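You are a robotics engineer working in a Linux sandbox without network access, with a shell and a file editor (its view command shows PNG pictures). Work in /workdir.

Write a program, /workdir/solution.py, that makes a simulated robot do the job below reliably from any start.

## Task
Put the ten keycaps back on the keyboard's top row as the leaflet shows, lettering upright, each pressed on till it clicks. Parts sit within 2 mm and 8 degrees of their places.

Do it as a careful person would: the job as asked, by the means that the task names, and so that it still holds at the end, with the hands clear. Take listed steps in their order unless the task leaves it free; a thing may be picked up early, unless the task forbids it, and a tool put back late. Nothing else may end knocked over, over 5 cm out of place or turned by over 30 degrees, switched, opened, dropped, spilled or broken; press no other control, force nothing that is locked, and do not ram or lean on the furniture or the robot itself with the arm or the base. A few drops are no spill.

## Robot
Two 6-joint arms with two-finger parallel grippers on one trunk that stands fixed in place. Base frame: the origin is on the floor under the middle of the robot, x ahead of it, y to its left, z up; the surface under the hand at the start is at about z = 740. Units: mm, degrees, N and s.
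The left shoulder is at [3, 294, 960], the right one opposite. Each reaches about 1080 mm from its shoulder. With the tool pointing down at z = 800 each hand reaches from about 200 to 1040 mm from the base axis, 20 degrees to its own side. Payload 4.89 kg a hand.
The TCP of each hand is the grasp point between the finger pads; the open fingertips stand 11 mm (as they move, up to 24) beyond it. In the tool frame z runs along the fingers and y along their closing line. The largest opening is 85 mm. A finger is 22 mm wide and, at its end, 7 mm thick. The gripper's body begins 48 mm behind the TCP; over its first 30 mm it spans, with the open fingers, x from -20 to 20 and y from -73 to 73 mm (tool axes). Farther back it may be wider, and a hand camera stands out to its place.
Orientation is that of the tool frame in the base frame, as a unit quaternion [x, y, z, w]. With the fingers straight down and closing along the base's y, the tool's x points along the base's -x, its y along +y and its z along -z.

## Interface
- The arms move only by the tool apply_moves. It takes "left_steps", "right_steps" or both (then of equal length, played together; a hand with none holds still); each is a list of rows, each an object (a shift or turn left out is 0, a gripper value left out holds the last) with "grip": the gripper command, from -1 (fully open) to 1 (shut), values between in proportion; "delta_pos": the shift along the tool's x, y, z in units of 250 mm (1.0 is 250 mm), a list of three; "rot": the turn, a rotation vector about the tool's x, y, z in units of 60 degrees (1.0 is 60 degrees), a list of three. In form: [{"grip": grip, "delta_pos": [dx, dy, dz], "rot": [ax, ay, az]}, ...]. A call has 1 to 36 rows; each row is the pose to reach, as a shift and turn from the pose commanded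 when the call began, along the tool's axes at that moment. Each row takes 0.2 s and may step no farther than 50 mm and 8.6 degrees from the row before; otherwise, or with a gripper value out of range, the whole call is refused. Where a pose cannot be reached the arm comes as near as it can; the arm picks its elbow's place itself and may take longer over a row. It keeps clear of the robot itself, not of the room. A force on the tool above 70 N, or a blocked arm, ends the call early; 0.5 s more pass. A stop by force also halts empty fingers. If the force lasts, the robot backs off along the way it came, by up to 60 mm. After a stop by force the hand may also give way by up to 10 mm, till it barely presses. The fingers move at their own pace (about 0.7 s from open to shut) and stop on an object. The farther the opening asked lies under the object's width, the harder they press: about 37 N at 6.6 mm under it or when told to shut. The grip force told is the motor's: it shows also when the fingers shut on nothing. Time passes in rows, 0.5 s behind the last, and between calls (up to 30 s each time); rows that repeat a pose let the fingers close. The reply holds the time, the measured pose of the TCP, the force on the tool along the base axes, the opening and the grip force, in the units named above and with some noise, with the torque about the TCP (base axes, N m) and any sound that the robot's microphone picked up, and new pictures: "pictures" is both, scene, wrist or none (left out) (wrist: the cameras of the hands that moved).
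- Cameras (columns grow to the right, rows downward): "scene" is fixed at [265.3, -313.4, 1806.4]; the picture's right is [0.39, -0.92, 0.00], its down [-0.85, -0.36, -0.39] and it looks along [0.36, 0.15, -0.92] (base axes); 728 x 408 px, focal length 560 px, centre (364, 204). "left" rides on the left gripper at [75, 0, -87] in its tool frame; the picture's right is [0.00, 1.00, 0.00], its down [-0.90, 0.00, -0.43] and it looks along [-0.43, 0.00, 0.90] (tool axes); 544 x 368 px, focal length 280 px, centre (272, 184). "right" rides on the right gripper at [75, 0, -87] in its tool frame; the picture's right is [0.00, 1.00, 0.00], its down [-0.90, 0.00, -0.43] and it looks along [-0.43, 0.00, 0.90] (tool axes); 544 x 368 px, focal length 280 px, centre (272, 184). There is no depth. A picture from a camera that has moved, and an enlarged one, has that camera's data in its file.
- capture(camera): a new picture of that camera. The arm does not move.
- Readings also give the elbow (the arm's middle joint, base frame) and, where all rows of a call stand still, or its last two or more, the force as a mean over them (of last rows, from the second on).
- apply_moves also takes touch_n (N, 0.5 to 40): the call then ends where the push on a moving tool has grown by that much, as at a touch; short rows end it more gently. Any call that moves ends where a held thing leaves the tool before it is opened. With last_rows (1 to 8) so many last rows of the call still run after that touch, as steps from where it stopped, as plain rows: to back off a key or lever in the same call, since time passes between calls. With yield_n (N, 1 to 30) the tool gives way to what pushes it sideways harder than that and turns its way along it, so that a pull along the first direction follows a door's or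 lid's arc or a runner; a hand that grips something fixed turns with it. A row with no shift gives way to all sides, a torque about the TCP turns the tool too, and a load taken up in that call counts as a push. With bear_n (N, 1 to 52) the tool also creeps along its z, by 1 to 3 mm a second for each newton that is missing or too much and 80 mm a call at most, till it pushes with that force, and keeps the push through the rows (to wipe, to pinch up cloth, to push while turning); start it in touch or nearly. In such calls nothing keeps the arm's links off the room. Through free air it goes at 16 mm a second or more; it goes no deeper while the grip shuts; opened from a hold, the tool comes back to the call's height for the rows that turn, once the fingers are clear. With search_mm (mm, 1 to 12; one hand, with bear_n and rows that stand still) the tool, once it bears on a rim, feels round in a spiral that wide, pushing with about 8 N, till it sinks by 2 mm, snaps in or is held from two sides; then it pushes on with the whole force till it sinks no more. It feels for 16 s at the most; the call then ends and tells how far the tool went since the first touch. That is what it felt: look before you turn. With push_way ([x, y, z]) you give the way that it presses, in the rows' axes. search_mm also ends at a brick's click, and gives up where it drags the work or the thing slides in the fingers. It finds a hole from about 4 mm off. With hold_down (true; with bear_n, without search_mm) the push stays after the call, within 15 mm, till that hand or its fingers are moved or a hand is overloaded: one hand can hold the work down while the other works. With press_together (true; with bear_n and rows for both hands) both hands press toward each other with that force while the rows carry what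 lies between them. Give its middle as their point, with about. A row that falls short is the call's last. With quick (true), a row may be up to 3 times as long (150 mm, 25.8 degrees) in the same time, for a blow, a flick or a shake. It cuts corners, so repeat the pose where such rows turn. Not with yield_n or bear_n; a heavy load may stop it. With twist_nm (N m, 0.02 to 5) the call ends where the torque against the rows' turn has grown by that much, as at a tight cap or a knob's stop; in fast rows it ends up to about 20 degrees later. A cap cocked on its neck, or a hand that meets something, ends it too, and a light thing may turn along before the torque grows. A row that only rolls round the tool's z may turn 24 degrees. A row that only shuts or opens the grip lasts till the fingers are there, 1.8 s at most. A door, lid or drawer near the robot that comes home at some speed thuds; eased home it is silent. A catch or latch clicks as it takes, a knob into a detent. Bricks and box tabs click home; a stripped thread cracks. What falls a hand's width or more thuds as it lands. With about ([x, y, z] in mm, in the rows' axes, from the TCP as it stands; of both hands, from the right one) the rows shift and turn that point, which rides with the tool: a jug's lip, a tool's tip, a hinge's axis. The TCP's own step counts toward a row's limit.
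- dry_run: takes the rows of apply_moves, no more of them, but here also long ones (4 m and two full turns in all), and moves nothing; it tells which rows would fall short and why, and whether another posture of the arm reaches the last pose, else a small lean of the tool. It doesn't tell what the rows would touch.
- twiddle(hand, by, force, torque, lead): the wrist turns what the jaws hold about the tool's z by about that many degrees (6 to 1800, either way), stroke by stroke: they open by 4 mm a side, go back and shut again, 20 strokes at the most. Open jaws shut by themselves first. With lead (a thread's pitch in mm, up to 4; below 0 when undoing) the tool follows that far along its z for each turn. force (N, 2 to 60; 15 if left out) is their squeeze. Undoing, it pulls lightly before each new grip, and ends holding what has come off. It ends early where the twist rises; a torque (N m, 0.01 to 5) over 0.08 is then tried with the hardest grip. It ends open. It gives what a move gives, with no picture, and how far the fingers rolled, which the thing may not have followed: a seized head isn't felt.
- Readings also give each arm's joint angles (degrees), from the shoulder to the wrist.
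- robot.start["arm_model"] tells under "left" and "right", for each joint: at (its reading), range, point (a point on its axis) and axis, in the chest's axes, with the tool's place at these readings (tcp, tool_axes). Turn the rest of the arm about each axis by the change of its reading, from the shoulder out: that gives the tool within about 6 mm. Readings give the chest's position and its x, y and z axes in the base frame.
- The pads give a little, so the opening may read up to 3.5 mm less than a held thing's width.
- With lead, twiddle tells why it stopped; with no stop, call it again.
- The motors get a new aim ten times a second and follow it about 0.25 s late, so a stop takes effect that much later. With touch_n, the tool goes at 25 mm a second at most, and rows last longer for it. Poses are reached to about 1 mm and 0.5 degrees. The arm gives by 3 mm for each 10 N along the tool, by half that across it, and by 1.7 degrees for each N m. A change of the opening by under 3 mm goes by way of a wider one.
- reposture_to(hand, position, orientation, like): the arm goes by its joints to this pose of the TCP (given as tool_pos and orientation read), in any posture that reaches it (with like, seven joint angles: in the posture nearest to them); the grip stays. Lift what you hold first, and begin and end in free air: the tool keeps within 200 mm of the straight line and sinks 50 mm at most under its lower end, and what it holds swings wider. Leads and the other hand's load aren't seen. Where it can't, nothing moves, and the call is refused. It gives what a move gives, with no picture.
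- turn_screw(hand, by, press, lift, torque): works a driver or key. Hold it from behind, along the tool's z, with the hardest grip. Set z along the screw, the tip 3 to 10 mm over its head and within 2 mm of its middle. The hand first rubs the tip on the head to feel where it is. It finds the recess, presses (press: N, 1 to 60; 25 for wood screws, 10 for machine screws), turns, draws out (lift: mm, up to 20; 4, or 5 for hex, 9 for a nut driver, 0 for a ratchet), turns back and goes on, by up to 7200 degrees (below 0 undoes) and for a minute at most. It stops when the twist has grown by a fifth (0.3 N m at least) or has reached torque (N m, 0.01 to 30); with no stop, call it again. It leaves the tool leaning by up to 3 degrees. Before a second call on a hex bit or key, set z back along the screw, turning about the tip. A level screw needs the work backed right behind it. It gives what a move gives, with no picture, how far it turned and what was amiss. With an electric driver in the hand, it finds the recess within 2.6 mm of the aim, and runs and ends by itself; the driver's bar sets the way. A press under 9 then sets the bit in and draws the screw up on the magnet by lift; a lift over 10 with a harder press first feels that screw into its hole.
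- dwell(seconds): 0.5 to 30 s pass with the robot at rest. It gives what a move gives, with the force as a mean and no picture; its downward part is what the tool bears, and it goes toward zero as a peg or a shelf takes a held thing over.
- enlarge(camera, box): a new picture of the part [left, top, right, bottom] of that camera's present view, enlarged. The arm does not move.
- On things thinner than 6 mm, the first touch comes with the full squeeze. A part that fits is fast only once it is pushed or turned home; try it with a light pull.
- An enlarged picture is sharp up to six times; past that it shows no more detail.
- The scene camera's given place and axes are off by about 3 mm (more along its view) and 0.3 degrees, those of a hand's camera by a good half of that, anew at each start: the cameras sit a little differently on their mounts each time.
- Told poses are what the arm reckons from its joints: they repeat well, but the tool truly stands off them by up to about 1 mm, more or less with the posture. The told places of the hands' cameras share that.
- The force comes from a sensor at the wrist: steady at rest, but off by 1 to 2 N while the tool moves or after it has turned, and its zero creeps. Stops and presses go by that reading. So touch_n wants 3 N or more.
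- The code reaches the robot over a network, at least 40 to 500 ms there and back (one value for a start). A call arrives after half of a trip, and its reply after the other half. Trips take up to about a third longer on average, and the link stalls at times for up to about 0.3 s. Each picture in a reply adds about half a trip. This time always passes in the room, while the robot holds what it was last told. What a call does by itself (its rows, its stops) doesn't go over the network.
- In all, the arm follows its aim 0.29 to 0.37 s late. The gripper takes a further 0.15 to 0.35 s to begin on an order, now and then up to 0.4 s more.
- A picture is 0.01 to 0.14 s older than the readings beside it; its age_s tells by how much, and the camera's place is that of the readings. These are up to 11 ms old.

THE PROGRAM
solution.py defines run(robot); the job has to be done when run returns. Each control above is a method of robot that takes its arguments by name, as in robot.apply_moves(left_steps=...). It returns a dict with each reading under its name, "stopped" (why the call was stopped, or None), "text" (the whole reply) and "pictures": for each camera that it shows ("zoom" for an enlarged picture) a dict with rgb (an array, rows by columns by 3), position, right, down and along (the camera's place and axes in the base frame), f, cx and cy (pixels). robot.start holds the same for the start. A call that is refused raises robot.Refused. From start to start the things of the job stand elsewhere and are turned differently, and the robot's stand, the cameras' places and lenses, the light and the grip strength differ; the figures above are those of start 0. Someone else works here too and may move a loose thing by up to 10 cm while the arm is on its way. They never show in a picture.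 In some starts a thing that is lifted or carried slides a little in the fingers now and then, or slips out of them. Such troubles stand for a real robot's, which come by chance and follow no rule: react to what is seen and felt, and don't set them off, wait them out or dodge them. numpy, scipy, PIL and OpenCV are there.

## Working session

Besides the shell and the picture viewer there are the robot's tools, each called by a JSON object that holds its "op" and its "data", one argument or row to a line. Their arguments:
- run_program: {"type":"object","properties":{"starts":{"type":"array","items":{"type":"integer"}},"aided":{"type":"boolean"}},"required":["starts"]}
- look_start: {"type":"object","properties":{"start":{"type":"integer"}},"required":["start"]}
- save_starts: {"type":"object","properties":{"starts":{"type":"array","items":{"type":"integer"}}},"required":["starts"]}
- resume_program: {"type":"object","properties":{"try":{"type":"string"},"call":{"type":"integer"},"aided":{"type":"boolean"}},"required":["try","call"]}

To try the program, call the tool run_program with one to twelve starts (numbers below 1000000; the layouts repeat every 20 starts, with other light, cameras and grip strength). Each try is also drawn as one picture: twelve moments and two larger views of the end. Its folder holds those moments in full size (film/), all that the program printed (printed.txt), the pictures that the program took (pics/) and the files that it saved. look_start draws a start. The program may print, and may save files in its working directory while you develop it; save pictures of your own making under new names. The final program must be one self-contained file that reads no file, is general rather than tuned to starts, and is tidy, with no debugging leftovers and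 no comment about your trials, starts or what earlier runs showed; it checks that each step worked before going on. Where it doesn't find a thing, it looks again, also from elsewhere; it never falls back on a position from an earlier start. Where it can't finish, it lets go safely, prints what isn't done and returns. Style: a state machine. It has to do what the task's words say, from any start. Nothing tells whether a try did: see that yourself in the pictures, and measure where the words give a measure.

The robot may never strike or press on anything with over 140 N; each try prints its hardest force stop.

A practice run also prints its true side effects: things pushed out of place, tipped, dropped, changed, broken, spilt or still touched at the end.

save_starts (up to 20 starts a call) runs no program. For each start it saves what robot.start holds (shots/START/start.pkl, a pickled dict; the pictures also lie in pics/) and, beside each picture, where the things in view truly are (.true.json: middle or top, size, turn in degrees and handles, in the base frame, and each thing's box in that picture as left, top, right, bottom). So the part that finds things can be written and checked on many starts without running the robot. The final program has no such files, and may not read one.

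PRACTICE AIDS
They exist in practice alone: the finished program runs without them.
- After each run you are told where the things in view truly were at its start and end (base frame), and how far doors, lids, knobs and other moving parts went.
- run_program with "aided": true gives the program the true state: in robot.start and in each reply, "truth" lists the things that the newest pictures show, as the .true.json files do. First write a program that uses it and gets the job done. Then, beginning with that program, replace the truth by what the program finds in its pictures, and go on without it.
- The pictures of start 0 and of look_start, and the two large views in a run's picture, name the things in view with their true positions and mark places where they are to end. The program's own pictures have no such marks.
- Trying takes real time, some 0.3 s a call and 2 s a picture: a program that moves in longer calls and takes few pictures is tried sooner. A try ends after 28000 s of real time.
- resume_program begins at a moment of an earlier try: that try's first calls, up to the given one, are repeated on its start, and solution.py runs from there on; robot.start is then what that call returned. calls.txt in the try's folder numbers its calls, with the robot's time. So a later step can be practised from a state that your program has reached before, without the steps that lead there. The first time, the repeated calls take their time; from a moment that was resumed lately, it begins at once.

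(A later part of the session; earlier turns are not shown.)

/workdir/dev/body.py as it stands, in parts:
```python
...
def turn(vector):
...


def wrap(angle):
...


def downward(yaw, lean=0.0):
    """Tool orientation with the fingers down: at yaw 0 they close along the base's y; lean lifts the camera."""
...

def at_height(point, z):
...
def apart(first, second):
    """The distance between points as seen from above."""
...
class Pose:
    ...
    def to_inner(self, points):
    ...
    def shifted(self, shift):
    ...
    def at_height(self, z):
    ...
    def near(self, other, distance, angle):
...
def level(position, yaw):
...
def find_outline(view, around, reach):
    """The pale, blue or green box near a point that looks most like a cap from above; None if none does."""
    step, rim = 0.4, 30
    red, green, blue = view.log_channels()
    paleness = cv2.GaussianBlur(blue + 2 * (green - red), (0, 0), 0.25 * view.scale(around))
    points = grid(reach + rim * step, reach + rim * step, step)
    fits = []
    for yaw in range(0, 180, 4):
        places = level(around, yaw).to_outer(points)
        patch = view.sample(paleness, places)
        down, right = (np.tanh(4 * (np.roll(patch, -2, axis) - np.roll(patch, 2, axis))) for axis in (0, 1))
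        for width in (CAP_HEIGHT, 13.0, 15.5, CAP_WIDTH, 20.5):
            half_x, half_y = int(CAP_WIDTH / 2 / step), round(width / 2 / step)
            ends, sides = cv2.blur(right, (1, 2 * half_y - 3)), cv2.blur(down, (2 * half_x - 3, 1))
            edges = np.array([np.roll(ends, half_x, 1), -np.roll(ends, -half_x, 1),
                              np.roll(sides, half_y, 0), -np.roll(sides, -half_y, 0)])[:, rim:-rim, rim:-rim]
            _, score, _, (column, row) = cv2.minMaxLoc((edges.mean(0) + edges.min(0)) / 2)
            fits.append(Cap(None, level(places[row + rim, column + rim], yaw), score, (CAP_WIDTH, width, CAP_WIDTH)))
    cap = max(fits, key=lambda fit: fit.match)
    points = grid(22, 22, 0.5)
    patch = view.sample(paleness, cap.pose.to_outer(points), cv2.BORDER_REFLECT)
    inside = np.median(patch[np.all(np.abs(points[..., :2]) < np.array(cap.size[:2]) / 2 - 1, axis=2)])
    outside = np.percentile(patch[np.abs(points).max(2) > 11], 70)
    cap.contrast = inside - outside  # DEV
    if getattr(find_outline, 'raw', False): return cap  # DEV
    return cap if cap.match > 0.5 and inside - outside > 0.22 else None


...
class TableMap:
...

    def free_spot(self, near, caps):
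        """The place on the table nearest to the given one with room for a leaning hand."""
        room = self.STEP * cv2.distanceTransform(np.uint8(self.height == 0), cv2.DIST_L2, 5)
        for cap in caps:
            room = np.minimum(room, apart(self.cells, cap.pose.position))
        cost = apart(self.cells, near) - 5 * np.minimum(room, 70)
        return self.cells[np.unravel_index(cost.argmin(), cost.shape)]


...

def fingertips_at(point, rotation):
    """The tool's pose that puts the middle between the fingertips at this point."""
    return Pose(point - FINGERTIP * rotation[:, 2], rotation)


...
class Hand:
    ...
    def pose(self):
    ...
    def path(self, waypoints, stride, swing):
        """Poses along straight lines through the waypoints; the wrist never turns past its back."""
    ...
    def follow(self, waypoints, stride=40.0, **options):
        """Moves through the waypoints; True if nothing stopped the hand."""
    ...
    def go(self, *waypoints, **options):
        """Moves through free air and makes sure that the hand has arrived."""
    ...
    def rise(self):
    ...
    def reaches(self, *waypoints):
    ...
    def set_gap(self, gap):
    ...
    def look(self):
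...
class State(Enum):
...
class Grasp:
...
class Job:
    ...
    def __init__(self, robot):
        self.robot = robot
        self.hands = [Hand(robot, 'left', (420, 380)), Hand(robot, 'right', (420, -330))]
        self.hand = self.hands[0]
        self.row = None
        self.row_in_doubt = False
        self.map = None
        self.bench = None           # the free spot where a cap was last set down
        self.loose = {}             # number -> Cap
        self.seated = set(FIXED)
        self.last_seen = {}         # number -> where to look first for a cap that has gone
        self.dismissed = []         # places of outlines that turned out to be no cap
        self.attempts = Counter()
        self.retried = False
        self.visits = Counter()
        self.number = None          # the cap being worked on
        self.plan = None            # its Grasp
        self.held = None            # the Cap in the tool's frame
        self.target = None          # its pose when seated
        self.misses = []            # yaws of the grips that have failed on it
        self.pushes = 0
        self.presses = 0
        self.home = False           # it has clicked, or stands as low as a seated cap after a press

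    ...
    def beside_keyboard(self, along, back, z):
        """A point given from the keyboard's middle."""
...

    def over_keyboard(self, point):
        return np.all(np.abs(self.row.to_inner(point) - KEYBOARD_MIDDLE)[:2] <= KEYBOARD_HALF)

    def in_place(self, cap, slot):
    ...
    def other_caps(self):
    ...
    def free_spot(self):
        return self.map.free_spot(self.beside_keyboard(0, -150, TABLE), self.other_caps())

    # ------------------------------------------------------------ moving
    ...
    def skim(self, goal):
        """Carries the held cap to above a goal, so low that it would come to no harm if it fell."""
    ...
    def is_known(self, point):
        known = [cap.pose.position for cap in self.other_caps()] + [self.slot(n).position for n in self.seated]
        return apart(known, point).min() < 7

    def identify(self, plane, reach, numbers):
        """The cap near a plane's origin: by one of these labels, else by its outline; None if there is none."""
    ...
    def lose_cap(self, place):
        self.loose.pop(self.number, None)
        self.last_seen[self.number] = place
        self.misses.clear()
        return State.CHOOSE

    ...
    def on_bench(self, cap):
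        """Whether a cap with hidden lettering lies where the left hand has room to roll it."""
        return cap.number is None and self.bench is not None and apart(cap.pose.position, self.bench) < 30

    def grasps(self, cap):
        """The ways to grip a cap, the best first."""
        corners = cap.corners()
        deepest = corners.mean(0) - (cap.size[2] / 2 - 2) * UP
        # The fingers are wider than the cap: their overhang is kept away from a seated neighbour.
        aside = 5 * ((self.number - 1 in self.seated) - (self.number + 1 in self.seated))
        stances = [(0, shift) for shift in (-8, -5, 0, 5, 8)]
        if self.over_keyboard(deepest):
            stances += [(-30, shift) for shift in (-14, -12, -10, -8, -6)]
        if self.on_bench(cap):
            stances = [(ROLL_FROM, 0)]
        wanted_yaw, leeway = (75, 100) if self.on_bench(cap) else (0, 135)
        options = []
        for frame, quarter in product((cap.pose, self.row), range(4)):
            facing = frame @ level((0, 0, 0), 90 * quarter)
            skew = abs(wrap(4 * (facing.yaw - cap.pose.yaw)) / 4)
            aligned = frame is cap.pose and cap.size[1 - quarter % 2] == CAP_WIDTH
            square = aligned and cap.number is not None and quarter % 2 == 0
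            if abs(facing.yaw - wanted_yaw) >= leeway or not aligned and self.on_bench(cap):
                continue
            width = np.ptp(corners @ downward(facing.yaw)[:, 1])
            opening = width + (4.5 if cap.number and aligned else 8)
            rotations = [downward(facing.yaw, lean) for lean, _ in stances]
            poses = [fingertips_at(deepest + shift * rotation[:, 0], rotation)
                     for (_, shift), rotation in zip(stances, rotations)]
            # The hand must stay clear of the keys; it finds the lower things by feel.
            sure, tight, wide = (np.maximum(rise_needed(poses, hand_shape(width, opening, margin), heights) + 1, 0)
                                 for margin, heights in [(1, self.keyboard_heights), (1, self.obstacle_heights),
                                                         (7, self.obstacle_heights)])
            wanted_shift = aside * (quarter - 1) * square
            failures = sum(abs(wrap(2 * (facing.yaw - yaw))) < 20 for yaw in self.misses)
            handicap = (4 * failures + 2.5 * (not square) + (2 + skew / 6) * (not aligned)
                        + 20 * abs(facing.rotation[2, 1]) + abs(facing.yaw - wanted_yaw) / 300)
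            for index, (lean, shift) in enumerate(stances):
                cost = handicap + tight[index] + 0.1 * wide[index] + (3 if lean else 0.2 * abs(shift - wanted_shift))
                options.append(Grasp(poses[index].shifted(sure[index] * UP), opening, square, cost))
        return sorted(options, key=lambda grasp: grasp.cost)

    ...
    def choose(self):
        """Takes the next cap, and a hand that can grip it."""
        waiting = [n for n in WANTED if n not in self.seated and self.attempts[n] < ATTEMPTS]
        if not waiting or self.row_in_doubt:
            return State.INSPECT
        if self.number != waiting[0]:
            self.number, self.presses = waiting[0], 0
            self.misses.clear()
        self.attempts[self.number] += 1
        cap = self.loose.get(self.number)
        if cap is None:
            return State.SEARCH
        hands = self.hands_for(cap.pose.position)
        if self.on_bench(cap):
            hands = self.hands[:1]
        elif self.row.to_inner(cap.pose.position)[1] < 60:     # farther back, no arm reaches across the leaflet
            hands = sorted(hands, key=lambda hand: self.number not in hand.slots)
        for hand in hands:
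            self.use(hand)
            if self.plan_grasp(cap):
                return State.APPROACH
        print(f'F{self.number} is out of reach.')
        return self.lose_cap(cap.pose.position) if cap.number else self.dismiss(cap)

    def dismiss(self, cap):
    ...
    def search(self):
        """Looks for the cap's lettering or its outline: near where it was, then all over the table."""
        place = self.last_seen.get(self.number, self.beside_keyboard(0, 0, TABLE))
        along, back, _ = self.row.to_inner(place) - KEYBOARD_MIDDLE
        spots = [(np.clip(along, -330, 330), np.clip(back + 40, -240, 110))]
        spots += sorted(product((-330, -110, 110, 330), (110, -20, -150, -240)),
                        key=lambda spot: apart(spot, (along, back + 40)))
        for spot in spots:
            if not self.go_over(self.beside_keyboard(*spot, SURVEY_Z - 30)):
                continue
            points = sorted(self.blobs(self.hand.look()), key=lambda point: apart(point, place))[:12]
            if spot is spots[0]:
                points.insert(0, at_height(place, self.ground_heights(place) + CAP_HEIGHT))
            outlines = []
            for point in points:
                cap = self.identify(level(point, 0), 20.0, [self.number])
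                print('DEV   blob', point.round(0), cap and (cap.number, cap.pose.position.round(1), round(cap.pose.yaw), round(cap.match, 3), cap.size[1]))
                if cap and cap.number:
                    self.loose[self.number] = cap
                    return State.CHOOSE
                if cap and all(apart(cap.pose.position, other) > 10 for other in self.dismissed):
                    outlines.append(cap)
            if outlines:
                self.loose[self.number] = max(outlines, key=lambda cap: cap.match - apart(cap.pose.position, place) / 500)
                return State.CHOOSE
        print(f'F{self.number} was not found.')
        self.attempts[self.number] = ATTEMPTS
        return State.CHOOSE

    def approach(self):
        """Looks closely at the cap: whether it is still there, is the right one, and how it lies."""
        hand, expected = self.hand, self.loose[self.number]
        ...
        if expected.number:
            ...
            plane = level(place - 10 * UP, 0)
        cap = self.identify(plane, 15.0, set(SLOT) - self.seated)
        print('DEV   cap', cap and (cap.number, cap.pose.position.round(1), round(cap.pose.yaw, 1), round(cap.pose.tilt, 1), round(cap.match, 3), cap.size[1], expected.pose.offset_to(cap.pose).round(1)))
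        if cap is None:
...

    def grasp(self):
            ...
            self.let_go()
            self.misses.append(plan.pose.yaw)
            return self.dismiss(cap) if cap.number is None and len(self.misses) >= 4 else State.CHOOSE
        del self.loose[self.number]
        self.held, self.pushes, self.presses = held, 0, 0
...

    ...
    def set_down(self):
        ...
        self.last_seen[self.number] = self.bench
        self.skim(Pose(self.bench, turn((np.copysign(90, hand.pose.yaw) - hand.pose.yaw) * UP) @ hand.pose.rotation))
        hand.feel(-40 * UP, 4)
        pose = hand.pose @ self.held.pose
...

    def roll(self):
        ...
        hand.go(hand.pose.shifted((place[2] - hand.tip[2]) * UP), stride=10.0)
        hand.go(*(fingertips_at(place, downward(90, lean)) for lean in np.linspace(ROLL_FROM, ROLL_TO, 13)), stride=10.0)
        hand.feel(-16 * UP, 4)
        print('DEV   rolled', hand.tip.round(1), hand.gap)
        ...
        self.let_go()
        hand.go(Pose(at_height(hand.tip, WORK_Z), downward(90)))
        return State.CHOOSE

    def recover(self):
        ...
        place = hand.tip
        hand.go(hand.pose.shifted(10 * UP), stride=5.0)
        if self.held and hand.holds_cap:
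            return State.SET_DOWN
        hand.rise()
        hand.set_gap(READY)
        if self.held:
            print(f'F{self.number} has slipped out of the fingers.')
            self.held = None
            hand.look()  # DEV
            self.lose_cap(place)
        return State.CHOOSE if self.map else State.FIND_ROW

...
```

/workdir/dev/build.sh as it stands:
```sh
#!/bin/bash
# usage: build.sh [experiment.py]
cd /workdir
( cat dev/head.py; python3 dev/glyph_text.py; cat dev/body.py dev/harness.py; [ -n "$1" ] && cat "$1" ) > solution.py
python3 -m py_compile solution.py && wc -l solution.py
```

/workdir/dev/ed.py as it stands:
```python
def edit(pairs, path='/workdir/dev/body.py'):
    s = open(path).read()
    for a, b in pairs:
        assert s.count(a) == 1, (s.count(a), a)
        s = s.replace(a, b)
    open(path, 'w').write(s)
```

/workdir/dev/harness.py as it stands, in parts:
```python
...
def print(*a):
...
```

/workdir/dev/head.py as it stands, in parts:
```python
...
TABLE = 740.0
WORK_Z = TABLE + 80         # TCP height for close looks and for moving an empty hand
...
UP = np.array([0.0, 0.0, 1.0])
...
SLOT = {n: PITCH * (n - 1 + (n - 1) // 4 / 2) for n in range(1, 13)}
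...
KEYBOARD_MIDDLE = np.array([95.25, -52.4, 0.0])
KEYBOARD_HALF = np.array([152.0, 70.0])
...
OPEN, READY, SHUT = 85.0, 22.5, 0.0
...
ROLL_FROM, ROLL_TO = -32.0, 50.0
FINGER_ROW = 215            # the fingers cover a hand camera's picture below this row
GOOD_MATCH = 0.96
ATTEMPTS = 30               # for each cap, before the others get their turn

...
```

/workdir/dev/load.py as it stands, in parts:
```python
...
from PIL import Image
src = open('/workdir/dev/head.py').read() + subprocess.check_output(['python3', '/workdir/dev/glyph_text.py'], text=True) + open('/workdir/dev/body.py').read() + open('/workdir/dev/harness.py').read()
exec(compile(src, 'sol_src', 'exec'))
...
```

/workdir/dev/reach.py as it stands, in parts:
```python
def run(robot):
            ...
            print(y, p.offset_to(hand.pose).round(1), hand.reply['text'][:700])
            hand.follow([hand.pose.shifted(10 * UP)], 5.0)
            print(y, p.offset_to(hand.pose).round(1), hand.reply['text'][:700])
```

```bash
cd /workdir && cp dev/body.py dev/body_v3.py && cat > /tmp/e3.py <<'EOF'
import sys; sys.path.insert(0,'/workdir/dev')
from ed import edit
edit([
("GOOD_MATCH = 0.96\n", "GOOD_MATCH = 0.96           # of a label\nFAINT_OUTLINE, CLEAR_OUTLINE = 0.5, 0.65\n"),
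], '/workdir/dev/head.py')
edit([
("cap.match > 0.5 and inside", "cap.match > FAINT_OUTLINE and inside"),
# bench
("""    def free_spot(self, near, caps):
""", """    def free_spot(self, near, taken):
"""),
("""        for cap in caps:
            room = np.minimum(room, apart(self.cells, cap.pose.position))
""", """        for place in taken:
            room = np.minimum(room, apart(self.cells, place))
"""),
("""        return self.map.free_spot(self.beside_keyboard(0, -150, TABLE), self.other_caps())
""", """        taken = [cap.pose.position for cap in self.other_caps()] + self.dismissed
        return self.map.free_spot(self.beside_keyboard(0, -150, TABLE), taken)
"""),
("""    def over_keyboard(self, point):
        return np.all(np.abs(self.row.to_inner(point) - KEYBOARD_MIDDLE)[:2] <= KEYBOARD_HALF)
""", """    def over_keyboard(self, point, margin=0.0):
        return np.all(np.abs(self.row.to_inner(point) - KEYBOARD_MIDDLE)[:2] <= KEYBOARD_HALF + margin)
"""),
("        if self.over_keyboard(deepest):\n", "        if self.over_keyboard(deepest, 30):\n"),
("lies where the left hand has room to roll it", "lies where a hand has room to roll it"),
("""wanted_yaw, leeway = (75, 100) if self.on_bench(cap) else (0, 135)""",
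 """wanted_yaw, leeway = (55 * self.hand.outward, 92) if self.on_bench(cap) else (0, 135)"""),
("""            hands = self.hands[:1]
""", """            hands = [self.hands[0] if self.bench[1] > 0 else self.hands[1]]
"""),
("""        hand.go(*(fingertips_at(place, downward(90, lean)) for lean in np.linspace(ROLL_FROM, ROLL_TO, 13)), stride=10.0)
""", """        hand.go(*(fingertips_at(place, downward(yaw, lean)) for lean in np.linspace(ROLL_FROM, ROLL_TO, 13)), stride=10.0)
"""),
("""        hand = self.hand
        place = self.last_seen[self.number] = at_height""", """        hand, yaw = self.hand, 90 * self.hand.outward
        place = self.last_seen[self.number] = at_height"""),
("        hand.go(Pose(at_height(hand.tip, WORK_Z), downward(90)))\n", "        hand.go(Pose(at_height(hand.tip, WORK_Z), downward(yaw)))\n"),
("""        self.skim(Pose(self.bench, turn((np.copysign(90, hand.pose.yaw) - hand.pose.yaw) * UP) @ hand.pose.rotation))
""", """        turns = sorted((yaw - hand.pose.yaw for yaw in (-90, 90)), key=abs)
        goals = [Pose(at_height(self.bench, WORK_Z), turn(angle * UP) @ hand.pose.rotation) for angle in turns]
        self.skim(goals[0] if hand.reaches(goals[0]) else goals[1])
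"""),
# misses
("        self.misses = []            # yaws of the grips that have failed on it\n", "        self.misses = []            # poses of the grips that have failed on it\n        self.sighted = False        # a search has only just seen it clearly\n"),
("""        self.last_seen[self.number] = place
        self.misses.clear()
""", """        self.last_seen[self.number] = place
"""),
("""            failures = sum(abs(wrap(2 * (facing.yaw - yaw))) < 20 for yaw in self.misses)
            handicap = (4 * failures + 2.5 * (not square) + (2 + skew / 6) * (not aligned)
""", """            handicap = (2.5 * (not square) + (2 + skew / 6) * (not aligned)
"""),
("""                cost = handicap + tight[index] + 0.1 * wide[index] + (3 if lean else 0.2 * abs(shift - wanted_shift))
                options.append(Grasp(poses[index].shifted(sure[index] * UP), opening, square, cost))
""", """                pose = poses[index].shifted(sure[index] * UP)
                cost = (handicap + tight[index] + 0.1 * wide[index] + (3 if lean else 0.2 * abs(shift - wanted_shift))
                        + 4 * sum(alike(pose, missed) for missed in self.misses))
                options.append(Grasp(pose, opening, square, cost))
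"""),
("""def fingertips_at(point, rotation):
""", """def alike(first, second):
    \"\"\"Whether two poses of the tool put the fingers at about the same places.\"\"\"
    return any(first.near(second @ level((0, 0, 0), angle), 20, 12) for angle in (0, 180))


def fingertips_at(point, rotation):
"""),
("""            self.misses.append(plan.pose.yaw)
            return self.dismiss(cap) if cap.number is None and len(self.misses) >= 4 else State.CHOOSE
""", """            self.misses.append(plan.pose)
            return self.dismiss(cap) if cap.number is None and len(self.misses) % 4 == 0 else State.CHOOSE
"""),
("opening = width + (4.5 if cap.number and aligned else 8)", "opening = width + (4.5 if cap.number and aligned and cap.pose.tilt < 10 else 8)"),
("return apart(known, point).min() < 7", "return apart(known, point).min() < 9"),
# search
("""                if cap and cap.number:
                    self.loose[self.number] = cap
                    return State.CHOOSE
                if cap and all(apart(cap.pose.position, other) > 10 for other in self.dismissed):
                    outlines.append(cap)
            if outlines:
                self.loose[self.number] = max(outlines, key=lambda cap: cap.match - apart(cap.pose.position, place) / 500)
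                return State.CHOOSE
""", """                if cap is None:
                    continue
                if cap.number:
                    found = [cap]
                    break
                cap.match -= 0.15 * sum(apart(cap.pose.position, other) < 10 for other in self.dismissed)
                if cap.match > FAINT_OUTLINE:
                    found.append(cap)
            if found:
                cap = max(found, key=lambda cap: cap.match - apart(cap.pose.position, place) / 500)
                self.loose[self.number], self.sighted = cap, cap.match > CLEAR_OUTLINE
                return State.CHOOSE
"""),
("            outlines = []\n", "            found = []\n"),
("        self.dismissed = []         # places of outlines that turned out to be no cap\n", "        self.dismissed = []         # places of outlines where no cap could be gripped\n"),
("""        cap = self.identify(plane, 15.0, set(SLOT) - self.seated)
""", """        beside = {cap.number for cap in self.other_caps() if 12 < apart(cap.pose.position, place) < 40}
        cap = self.identify(plane, 15.0, set(SLOT) - self.seated - beside)
        if self.sighted and (cap is None or expected.number and not cap.number):
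            cap = expected      # a cap that leans on something shows well only from one side
        self.sighted = False
"""),
# recover
("""        hand.go(hand.pose.shifted(10 * UP), stride=5.0)
        if self.held and hand.holds_cap:
            return State.SET_DOWN
        hand.rise()
        hand.set_gap(READY)
        if self.held:
            print(f'F{self.number} has slipped out of the fingers.')
            self.held = None
            hand.look()  # DEV
            self.lose_cap(place)
""", """        hand.follow([hand.pose.shifted(10 * UP)], 5.0)
        if self.held and hand.holds_cap:
            return State.SET_DOWN
        if self.held:
            print(f'F{self.number} has slipped out of the fingers.')
            self.held = None
            self.lose_cap(place)
        above = hand.pose.at_height(max(hand.pose.position[2], WORK_Z))
        hand.go(above, Pose(above.position, downward(above.yaw)), stride=10.0)
        hand.set_gap(READY)
"""),
])
EOF
python3 /tmp/e3.py && dev/build.sh dev/inject.py
```

```text
1353 solution.py
```

```bash
cd /workdir && python3 - <<'EOF'
import sys; sys.path.insert(0,'/workdir/dev')
from ed import edit
edit([("self.number, self.presses = waiting[0], 0\n", "self.number, self.presses, self.sighted = waiting[0], 0, False\n")])
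EOF
cat > dev/sum2.sh <<'EOF'
#!/bin/bash
python3 /workdir/dev/sum.py "$@" | python3 -c "
import sys,itertools
for l in sys.stdin:
    w=l.rstrip().split(' ')
    print(' '.join(k+('*%d'%n if n>1 and k else '') for k,g in itertools.groupby(w) for n in [len(list(g))])[:900])" | uniq -c | sed 's/^ *1 //'
EOF
chmod +x dev/sum2.sh; dev/build.sh dev/inject.py
```

```text
1353 solution.py
```

{"op": "run_program", "data": {
  "starts": [2,8,12,18],
  "aided": true
}}

```text
start 2: the program ran to its end; ended at 2517 s after 1458 calls; force stops 0; side effects: none; picture: runs/028_start2/film.png
truly, at the start (base frame, mm): function one keycap middle [482.0, -35.0, 745.0], turned 171.0 degrees; function two keycap middle [778.0, -436.0, 745.0], turned 84.0 degrees; function three keycap middle [538.0, -379.0, 749.0], turned 55.0 degrees; function four keycap middle [738.0, -203.0, 745.0], turned 99.0 degrees; function five keycap middle [835.0, -356.0, 745.0], turned 67.0 degrees; function six keycap middle [409.0, -40.0, 745.0], turned -177.0 degrees; function seven keycap middle [737.0, -40.0, 745.0], turned -62.0 degrees; function eight keycap middle [730.0, -328.0, 745.0], turned -53.0 degrees; function nine keycap middle [745.0, -103.0, 745.0], turned 34.0 degrees; function ten keycap middle [849.0, 192.0, 745.0], turned 157.0 degrees; black keycap tray middle [615.0, 157.0, 744.0], turned -90.0 degrees; grey keycap tray middle [584.0, -393.0, 744.0], turned -99.0 degrees; metal keyboard middle [630.0, -115.0, 755.0], turned -90.0 degrees; leaflet middle [886.0, -95.0, 873.0], turned -91.0 degrees
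truly, at the end (base frame, mm): function one keycap middle [683.0, -20.0, 765.0], turned -90.0 degrees; function two keycap middle [683.0, -39.0, 765.0], turned -91.0 degrees; function three keycap middle [683.0, -58.0, 765.0], turned -90.0 degrees; function four keycap middle [683.0, -77.0, 765.0], turned -90.0 degrees; function five keycap middle [683.0, -106.0, 765.0], turned -90.0 degrees; function six keycap middle [683.0, -125.0, 765.0], turned -90.0 degrees; function seven keycap middle [683.0, -144.0, 765.0], turned -90.0 degrees; function eight keycap middle [683.0, -163.0, 765.0], turned -90.0 degrees; function nine keycap middle [683.0, -191.0, 765.0], turned -91.0 degrees; function ten keycap middle [683.0, -210.0, 765.0], turned -90.0 degrees; grey keycap tray middle [584.0, -393.0, 744.0], turned -99.0 degrees; metal keyboard middle [630.0, -115.0, 755.0], turned -90.0 degrees; black keycap tray middle [615.0, 157.0, 744.0], turned -90.0 degrees
All ten keycaps are seated.

start 8: the program ran to its end; ended at 1854 s after 937 calls; force stops 0; side effects: none; picture: runs/028_start8/film.png
truly, at the start (base frame, mm): function one keycap middle [862.0, 172.0, 745.0], turned -107.0 degrees; function two keycap middle [875.0, -256.0, 745.0], turned 65.0 degrees; function three keycap middle [835.0, -50.0, 745.0], turned 35.0 degrees; function four keycap middle [702.0, -283.0, 749.0], turned 144.0 degrees; function five keycap middle [742.0, -369.0, 745.0], turned 134.0 degrees; function six keycap middle [774.0, 392.0, 745.0], turned 102.0 degrees; function seven keycap middle [817.0, 242.0, 745.0], turned 20.0 degrees; function eight keycap middle [859.0, -159.0, 745.0], turned -54.0 degrees; function nine keycap middle [583.0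, 76.0, 745.0], turned -75.0 degrees; function ten keycap middle [583.0, 248.0, 749.0], turned -120.0 degrees; grey keycap tray middle [701.0, -226.0, 744.0], turned -95.0 degrees; black keycap tray middle [635.0, 306.0, 744.0], turned -97.0 degrees; latte mug middle [1040.0, -375.0, 807.0], turned -60.0 degrees; metal keyboard middle [730.0, 35.0, 755.0], turned -90.0 degrees
truly, at the end (base frame, mm): function one keycap middle [781.0, 131.0, 765.0], turned -90.0 degrees; function two keycap middle [781.0, 112.0, 765.0], turned -89.0 degrees; function three keycap middle [781.0, 93.0, 765.0], turned -90.0 degrees; function four keycap middle [781.0, 74.0, 765.0], turned -90.0 degrees; function five keycap middle [781.0, 45.0, 765.0], turned -90.0 degrees; function six keycap middle [781.0, 26.0, 765.0], turned -89.0 degrees; function seven keycap middle [781.0, 7.0, 765.0], turned -90.0 degrees; function eight keycap middle [781.0, -12.0, 765.0], turned -89.0 degrees; function nine keycap middle [781.0, -41.0, 765.0], turned -90.0 degrees; function ten keycap middle [781.0, -60.0, 765.0], turned -90.0 degrees; black keycap tray middle [635.0, 306.0, 744.0], turned -97.0 degrees; grey keycap tray middle [701.0, -226.0, 744.0], turned -95.0 degrees
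All ten keycaps are seated.

start 12: the program ran to its end; ended at 1890 s after 1086 calls; force stops 0; side effects: none; picture: runs/028_start12/film.png
truly, at the start (base frame, mm): function one keycap middle [752.0, 241.0, 745.0], turned 120.0 degrees; function two keycap middle [747.0, -221.0, 745.0], turned 138.0 degrees; function three keycap middle [724.0, -265.0, 745.0], turned -91.0 degrees; function four keycap middle [804.0, -453.0, 745.0], turned 72.0 degrees; function five keycap middle [468.0, -203.0, 745.0], turned -169.0 degrees; function six keycap middle [492.0, 158.0, 745.0], turned -59.0 degrees; function seven keycap middle [420.0, -118.0, 745.0], turned 116.0 degrees; function eight keycap middle [474.0, -132.0, 745.0], turned 55.0 degrees; function nine keycap middle [560.0, -506.0, 745.0], turned 58.0 degrees; function ten keycap middle [502.0, -10.0, 745.0], turned -20.0 degrees; black keycap tray middle [615.0, 157.0, 744.0], turned -90.0 degrees; grey keycap tray middle [615.0, -387.0, 744.0], turned -90.0 degrees; metal keyboard middle [630.0, -115.0, 755.0], turned -90.0 degrees; latte mug middle [940.0, -525.0, 807.0], turned -60.0 degrees
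truly, at the end (base frame, mm): function one keycap middle [682.0, -20.0, 765.0], turned -90.0 degrees; function two keycap middle [682.0, -39.0, 765.0], turned -90.0 degrees; function three keycap middle [682.0, -58.0, 765.0], turned -90.0 degrees; function four keycap middle [682.0, -77.0, 765.0], turned -90.0 degrees; function five keycap middle [682.0, -106.0, 765.0], turned -90.0 degrees; function six keycap middle [682.0, -125.0, 765.0], turned -91.0 degrees; function seven keycap middle [682.0, -144.0, 765.0], turned -90.0 degrees; function eight keycap middle [682.0, -163.0, 765.0], turned -90.0 degrees; function nine keycap middle [682.0, -191.0, 765.0], turned -90.0 degrees; function ten keycap middle [682.0, -210.0, 765.0], turned -90.0 degrees; grey keycap tray middle [615.0, -387.0, 744.0], turned -90.0 degrees; metal keyboard middle [629.0, -115.0, 755.0], turned -90.0 degrees; black keycap tray middle [615.0, 157.0, 744.0], turned -90.0 degrees
All ten keycaps are seated.

start 18: the program ran to its end; ended at 2359 s after 1198 calls; force stops 0; side effects: none; picture: runs/028_start18/film.png
truly, at the start (base frame, mm): function one keycap middle [448.0, 216.0, 745.0], turned 109.0 degrees; function two keycap middle [414.0, -154.0, 745.0], turned 93.0 degrees; function three keycap middle [528.0, -322.0, 749.0], turned 145.0 degrees; function four keycap middle [699.0, -179.0, 745.0], turned 43.0 degrees; function five keycap middle [761.0, -238.0, 745.0], turned -22.0 degrees; function six keycap middle [757.0, 319.0, 745.0], turned -1.0 degrees; function seven keycap middle [688.0, 45.0, 745.0], turned -171.0 degrees; function eight keycap middle [537.0, -493.0, 745.0], turned 138.0 degrees; function nine keycap middle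 [701.0, -45.0, 745.0], turned 151.0 degrees; function ten keycap middle [632.0, 179.0, 749.0], turned -17.0 degrees; grey keycap tray middle [565.0, -330.0, 744.0], turned -91.0 degrees; black keycap tray middle [578.0, 199.0, 744.0], turned -85.0 degrees; latte mug middle [890.0, -475.0, 807.0], turned -60.0 degrees; calculator middle [870.0, 355.0, 750.0], turned -78.0 degrees; leaflet middle [846.0, 20.0, 873.0], turned -93.0 degrees; metal keyboard middle [580.0, -65.0, 755.0], turned -90.0 degrees
truly, at the end (base frame, mm): function one keycap middle [632.0, 30.0, 765.0], turned -90.0 degrees; function two keycap middle [632.0, 11.0, 765.0], turned -90.0 degrees; function three keycap middle [632.0, -8.0, 765.0], turned -90.0 degrees; function four keycap middle [632.0, -27.0, 765.0], turned -90.0 degrees; function five keycap middle [632.0, -56.0, 765.0], turned -90.0 degrees; function six keycap middle [632.0, -75.0, 765.0], turned -90.0 degrees; function seven keycap middle [632.0, -94.0, 765.0], turned -90.0 degrees; function eight keycap middle [632.0, -113.0, 765.0], turned -90.0 degrees; function nine keycap middle [632.0, -141.0, 765.0], turned -90.0 degrees; function ten keycap middle [632.0, -161.0, 765.0], turned -90.0 degrees; grey keycap tray middle [565.0, -330.0, 744.0], turned -91.0 degrees; black keycap tray middle [578.0, 199.0, 744.0], turned -85.0 degrees; metal keyboard middle [579.0, -65.0, 755.0], turned -90.0 degrees
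All ten keycaps are seated.
```

```bash
cd /workdir; dev/sum2.sh 028; wc -l solution.py dev/body.py; ls runs | tail -4
```

```text
028_start2 grasps 31 seats 10 insp 2 | RECOVER10 SEARCH10 SET_DOWN10 RECOVER10 SEARCH10 RECOVER9 SEARCH9*6 RECOVER8 SEARCH8 SET_DOWN8 ROLL8*2 RECOVER7 SEARCH7 SET_DOWN7 RECOVER6 SEARCH6 RECOVER5 SEARCH5 SET_DOWN5 RECOVER3 SEARCH3 RECOVER2 SEARCH2 SET_DOWN2 ROLL2*2 RECOVER1 SEARCH1 SET_DOWN1 ROLL1 SEARCH9 SET_DOWN9 PRESS9 | All ten keycaps are seated.
 CARRY was interrupted: stopped in row 8 (left hand): the held thing left the tool
 SET_DOWN was interrupted: stopped in row 5 (left hand): the held thing left the tool
 INJECT 9 lane [131. -13.] -> ([114.0, 3.0, 1.0], 'z', 771.0, 'tilt', 99, 'yaw', -107.0)
 F9 was not found.
 INJECT 8 end [-62. -98.] -> ([-121.0, -182.0, -25.0], 'z', 745.0, 'tilt', 180, 'yaw', -64.0)
 INJECT 7 front [ 135. -144.] -> ([136.0, -141.0, -25.0], 'z', 745.0, 'tilt', 0, 'yaw', 86.0)
 INJECT 6 keys [ 13. -76.] -> ([24.0, -90.0, 5.0], 'z', 775.0, 'tilt', 0, 'yaw', -132.0)
 INJECT 5 lane [68.  3.] -> ([72.0, 3.0, -6.0], 'z', 764.0, 'tilt', 40, 'yaw', 95.0)
 INJECT 3 keys [169. -54.] -> ([178.0, -53.0, 5.0], 'z', 775.0, 'tilt', 0, 'yaw', 93.0)
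 INJECT 2 back [110.  33.] -> ([143.0, 32.0, -25.0], 'z', 745.0, 'tilt', 180, 'yaw', -77.0)
 INJECT 1 keys [183. -68.] -> ([190.0, -97.0, 9.0], 'z', 779.0, 'tilt', 94, 'yaw', -144.0)
028_start8 grasps 35 seats 10 insp 1 | RECOVER10 SEARCH10 SET_DOWN10 ROLL10 RECOVER9 SEARCH9 SET_DOWN9 RECOVER9 SEARCH9 RECOVER8 SEARCH8*3 SET_DOWN8 ROLL8*2 RECOVER6 SEARCH6 SET_DOWN6 ROLL6*2 RECOVER4 SEARCH4 ROLL4*2 SET_DOWN2 RECOVER2 SEARCH2 SET_DOWN2 ROLL2*2 | All ten keycaps are seated.
 INJECT 10 back [85. 19.] -> ([122.0, 103.0, -22.0], 'z', 748.0, 'tilt', 97, 'yaw', 52.0)
 INJECT 9 back [205.  28.] -> ([214.0, 32.0, -25.0], 'z', 745.0, 'tilt', 0, 'yaw', 101.0)
 CARRY was interrupted: stopped in row 9 (left hand): the held thing left the tool
 INJECT 8 end [260. -90.] -> ([260.0, -65.0, -25.0], 'z', 745.0, 'tilt', 180, 'yaw', -164.0)
 INJECT 6 back [198.  30.] -> ([238.0, 27.0, -25.0], 'z', 745.0, 'tilt', 180, 'yaw', 84.0)
 INJECT 4 caps [  87. -198.] -> ([114.0, -199.0, -25.0], 'z', 745.0, 'tilt', 180, 'yaw', 85.0)
 INJECT 2 keys [ 167. -107.] -> ([172.0, -185.0, -25.0], 'z', 745.0, 'tilt', 180, 'yaw', 141.0)
028_start12 grasps 43 seats 10 insp 1 | RECOVER10 SEARCH10 SET_DOWN10 ROLL10*2 RECOVER9 SEARCH9 SET_DOWN9 ROLL9*2 RECOVER8 SEARCH8 SET_DOWN8 ROLL8*3 RECOVER7 SEARCH7 SET_DOWN7 ROLL7*2 RECOVER6 SEARCH6 SET_DOWN6 ROLL6*2 RECOVER5 SEARCH5 SET_DOWN5 ROLL5*2 SET_DOWN3 RECOVER3 SEARCH3 SET_DOWN3 ROLL3*3 RECOVER2 SEARCH2 SET_DOWN2 ROLL2 | All ten keycaps are seated.
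 INJECT 10 lane [141. -13.] -> ([180.0, 85.0, -25.0], 'z', 745.0, 'tilt', 180, 'yaw', 38.0)
 INJECT 9 caps [ 195. -226.] -> ([193.0, -255.0, -25.0], 'z', 745.0, 'tilt', 180, 'yaw', 9.0)
 INJECT 8 lane [109. -21.] -> ([69.0, -12.0, -7.0], 'z', 763.0, 'tilt', 94, 'yaw', -94.0)
 INJECT 7 end [-55. -97.] -> ([-72.0, -93.0, -25.0], 'z', 745.0, 'tilt', 180, 'yaw', 89.0)
 INJECT 6 back [128.  25.] -> ([98.0, 47.0, -25.0], 'z', 745.0, 'tilt', 180, 'yaw', 104.0)
 INJECT 5 lane [-36. -11.] -> ([-32.0, -50.0, 5.0], 'z', 775.0, 'tilt', 180, 'yaw', -117.0)
 INJECT 3 lane [ 16. -24.] -> ([21.0, -14.0, -8.0], 'z', 762.0, 'tilt', 97, 'yaw', 165.0)
 INJECT 2 lane [224.  -1.] -> ([261.0, -35.0, -18.0], 'z', 752.0, 'tilt', 107, 'yaw', 64.0)
028_start18 grasps 49 seats 10 insp 1 | RECOVER10 SEARCH10 SET_DOWN10 ROLL10*2 RECOVER9 SEARCH9 SET_DOWN9 ROLL9*2 RECOVER8 SEARCH8 SET_DOWN8 ROLL8*2 RECOVER7 SEARCH7 SET_DOWN7 RECOVER6 SEARCH6 SET_DOWN6 ROLL6*2 SET_DOWN5 RECOVER5 SEARCH5 SET_DOWN5 ROLL5*2 RECOVER4 SEARCH4 SET_DOWN4 ROLL4*3 RECOVER3 SEARCH3 SET_DOWN3 ROLL3*2 RECOVER2 SEARCH2 RECOVER1 SEARCH1 SET_DOWN1 ROLL1*2 | All ten keycaps are seated.
 INJECT 10 caps [ 183. -216.] -> ([150.0, -204.0, -25.0], 'z', 745.0, 'tilt', 180, 'yaw', -127.0)
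 INJECT 9 caps [ 177. -231.] -> ([153.0, -255.0, -25.0], 'z', 745.0, 'tilt', 180, 'yaw', 82.0)
 INJECT 8 back [90. 22.] -> ([89.0, 39.0, -25.0], 'z', 745.0, 'tilt', 180, 'yaw', -23.0)
 INJECT 7 lane [46. -4.] -> ([62.0, -11.0, -6.0], 'z', 764.0, 'tilt', 42, 'yaw', -90.0)
 INJECT 6 end [-72. -35.] -> ([-65.0, -20.0, -25.0], 'z', 745.0, 'tilt', 180, 'yaw', 1.0)
 INJECT 5 back [58. 34.] -> ([84.0, 34.0, -25.0], 'z', 745.0, 'tilt', 180, 'yaw', -88.0)
 INJECT 4 end [ 255. -119.] -> ([262.0, -102.0, -22.0], 'z', 748.0, 'tilt', 97, 'yaw', 96.0)
 INJECT 3 front [ 106. -133.] -> ([142.0, -172.0, -25.0], 'z', 745.0, 'tilt', 180, 'yaw', 85.0)
 INJECT 2 end [250.  -3.] -> ([268.0, 39.0, -25.0], 'z', 745.0, 'tilt', 0, 'yaw', 92.0)
 INJECT 1 tray [309. -65.] -> ([304.0, -15.0, -21.0], 'z', 749.0, 'tilt', 180, 'yaw', -136.0)
  1353 solution.py
  1137 dev/body.py
  2490 total
028_start12
028_start18
028_start2
028_start8
```

```bash
cd /workdir && cat dev/build.sh && cat dev/head.py && cat dev/glyph_text.py | head -40 && wc -l dev/*.py
```

```text
#!/bin/bash
# usage: build.sh [experiment.py]
cd /workdir
( cat dev/head.py; python3 dev/glyph_text.py; cat dev/body.py dev/harness.py; [ -n "$1" ] && cat "$1" ) > solution.py
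python3 -m py_compile solution.py && wc -l solution.py
"""Puts the keycaps F1 to F10 back on the top row of a keyboard.

The hand cameras find the row by its red switch stems and tell the caps apart by their lettering.
Each cap is gripped at its front and back, carried low, measured in the hand, lined up with a seated
neighbour and pressed on till it clicks. A cap that lies with its lettering hidden is found by its
outline and rolled upright. Lengths are in mm, angles in degrees, forces in N.
"""
from collections import Counter
from dataclasses import dataclass, replace
from enum import Enum, auto
from itertools import product
from typing import Optional

import cv2
import numpy as np
from scipy.ndimage import map_coordinates
from scipy.optimize import least_squares
from scipy.spatial.transform import Rotation

TABLE = 740.0
WORK_Z = TABLE + 80         # TCP height for close looks and for moving an empty hand
SURVEY_Z = TABLE + 270
UP = np.array([0.0, 0.0, 1.0])

# The row's frame lies on top of a seated F1, with x toward F12 and y toward the keyboard's back.
# The leaflet shows the caps in the order of their numbers, in groups of four.
PITCH = 19.05
SLOT = {n: PITCH * (n - 1 + (n - 1) // 4 / 2) for n in range(1, 13)}
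WANTED = range(10, 0, -1)
FIXED = (11, 12)
PLATE_Z, SWITCH_Z, STEM_Z, SEATED_Z = TABLE + 14, TABLE + 17, TABLE + 22.5, TABLE + 30
KEYBOARD_MIDDLE = np.array([95.25, -52.4, 0.0])
KEYBOARD_HALF = np.array([152.0, 70.0])
KEYS_MIDDLE = np.array([95.25, -69.1])      # the block of the other keys
KEYS_HALF = np.array([143.0, 47.3])
CAP_WIDTH = 18.0
CAP_HEIGHT = 10.0

FINGERTIP = 24.2            # beyond the TCP, at the small openings used here
FINGER_HALF = 11.0
OPEN, READY, SHUT = 85.0, 22.5, 0.0
SQUEEZE = 7.5               # how far the fingers are told to close below a cap's width
LEAST_GRIP_DEPTH = 3.0
CARRY_GAP = 10.0            # between a carried cap and what lies under it
ROLL_FROM, ROLL_TO = -32.0, 50.0
FINGER_ROW = 215            # the fingers cover a hand camera's picture below this row
GOOD_MATCH = 0.96           # of a label
FAINT_OUTLINE, CLEAR_OUTLINE = 0.5, 0.65
ATTEMPTS = 30               # for each cap, before the others get their turn

# Outlines of the lettering in steps of 0.05 mm; a slash begins another ring.
import pickle,textwrap
G=pickle.load(open('/workdir/dev/G.pkl','rb'))
out='GLYPHS = {\n'
for k in 'F0123456789':
    lines=textwrap.wrap(G[k],100,drop_whitespace=False,break_on_hyphens=False)
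    out+="    '%s': "%k+('\n         ').join(repr(l) for l in lines)+',\n'
print(out+'}')
    45 dev/base.py
  1137 dev/body.py
   825 dev/body_v1.py
  1098 dev/body_v2.py
  1120 dev/body_v3.py
    11 dev/data.py
     6 dev/ed.py
    19 dev/geo.py
     7 dev/glyph_text.py
    63 dev/harness.py
    51 dev/head.py
    43 dev/head_v1.py
    49 dev/head_v2.py
    77 dev/inject.py
    10 dev/lay.py
    26 dev/load.py
    29 dev/mk2.py
    20 dev/mk3.py
    35 dev/mk4.py
    26 dev/mk_templates.py
    19 dev/mkheld.py
     8 dev/mont.py
    22 dev/reach.py
    11 dev/shift.py
    12 dev/sum.py
    20 dev/t1.py
    19 dev/t10.py
     9 dev/t11.py
    39 dev/t12.py
    28 dev/t13.py
    18 dev/t2.py
    29 dev/t3.py
    25 dev/t4.py
    13 dev/t5.py
    21 dev/t6.py
     8 dev/t7.py
    21 dev/t8.py
    30 dev/t9.py
     8 dev/truth.py
   175 dev/vision.py
    15 dev/x1.py
    13 dev/x2.py
    62 dev/x3.py
    41 dev/x4.py
    25 dev/x5.py
  5388 total
```

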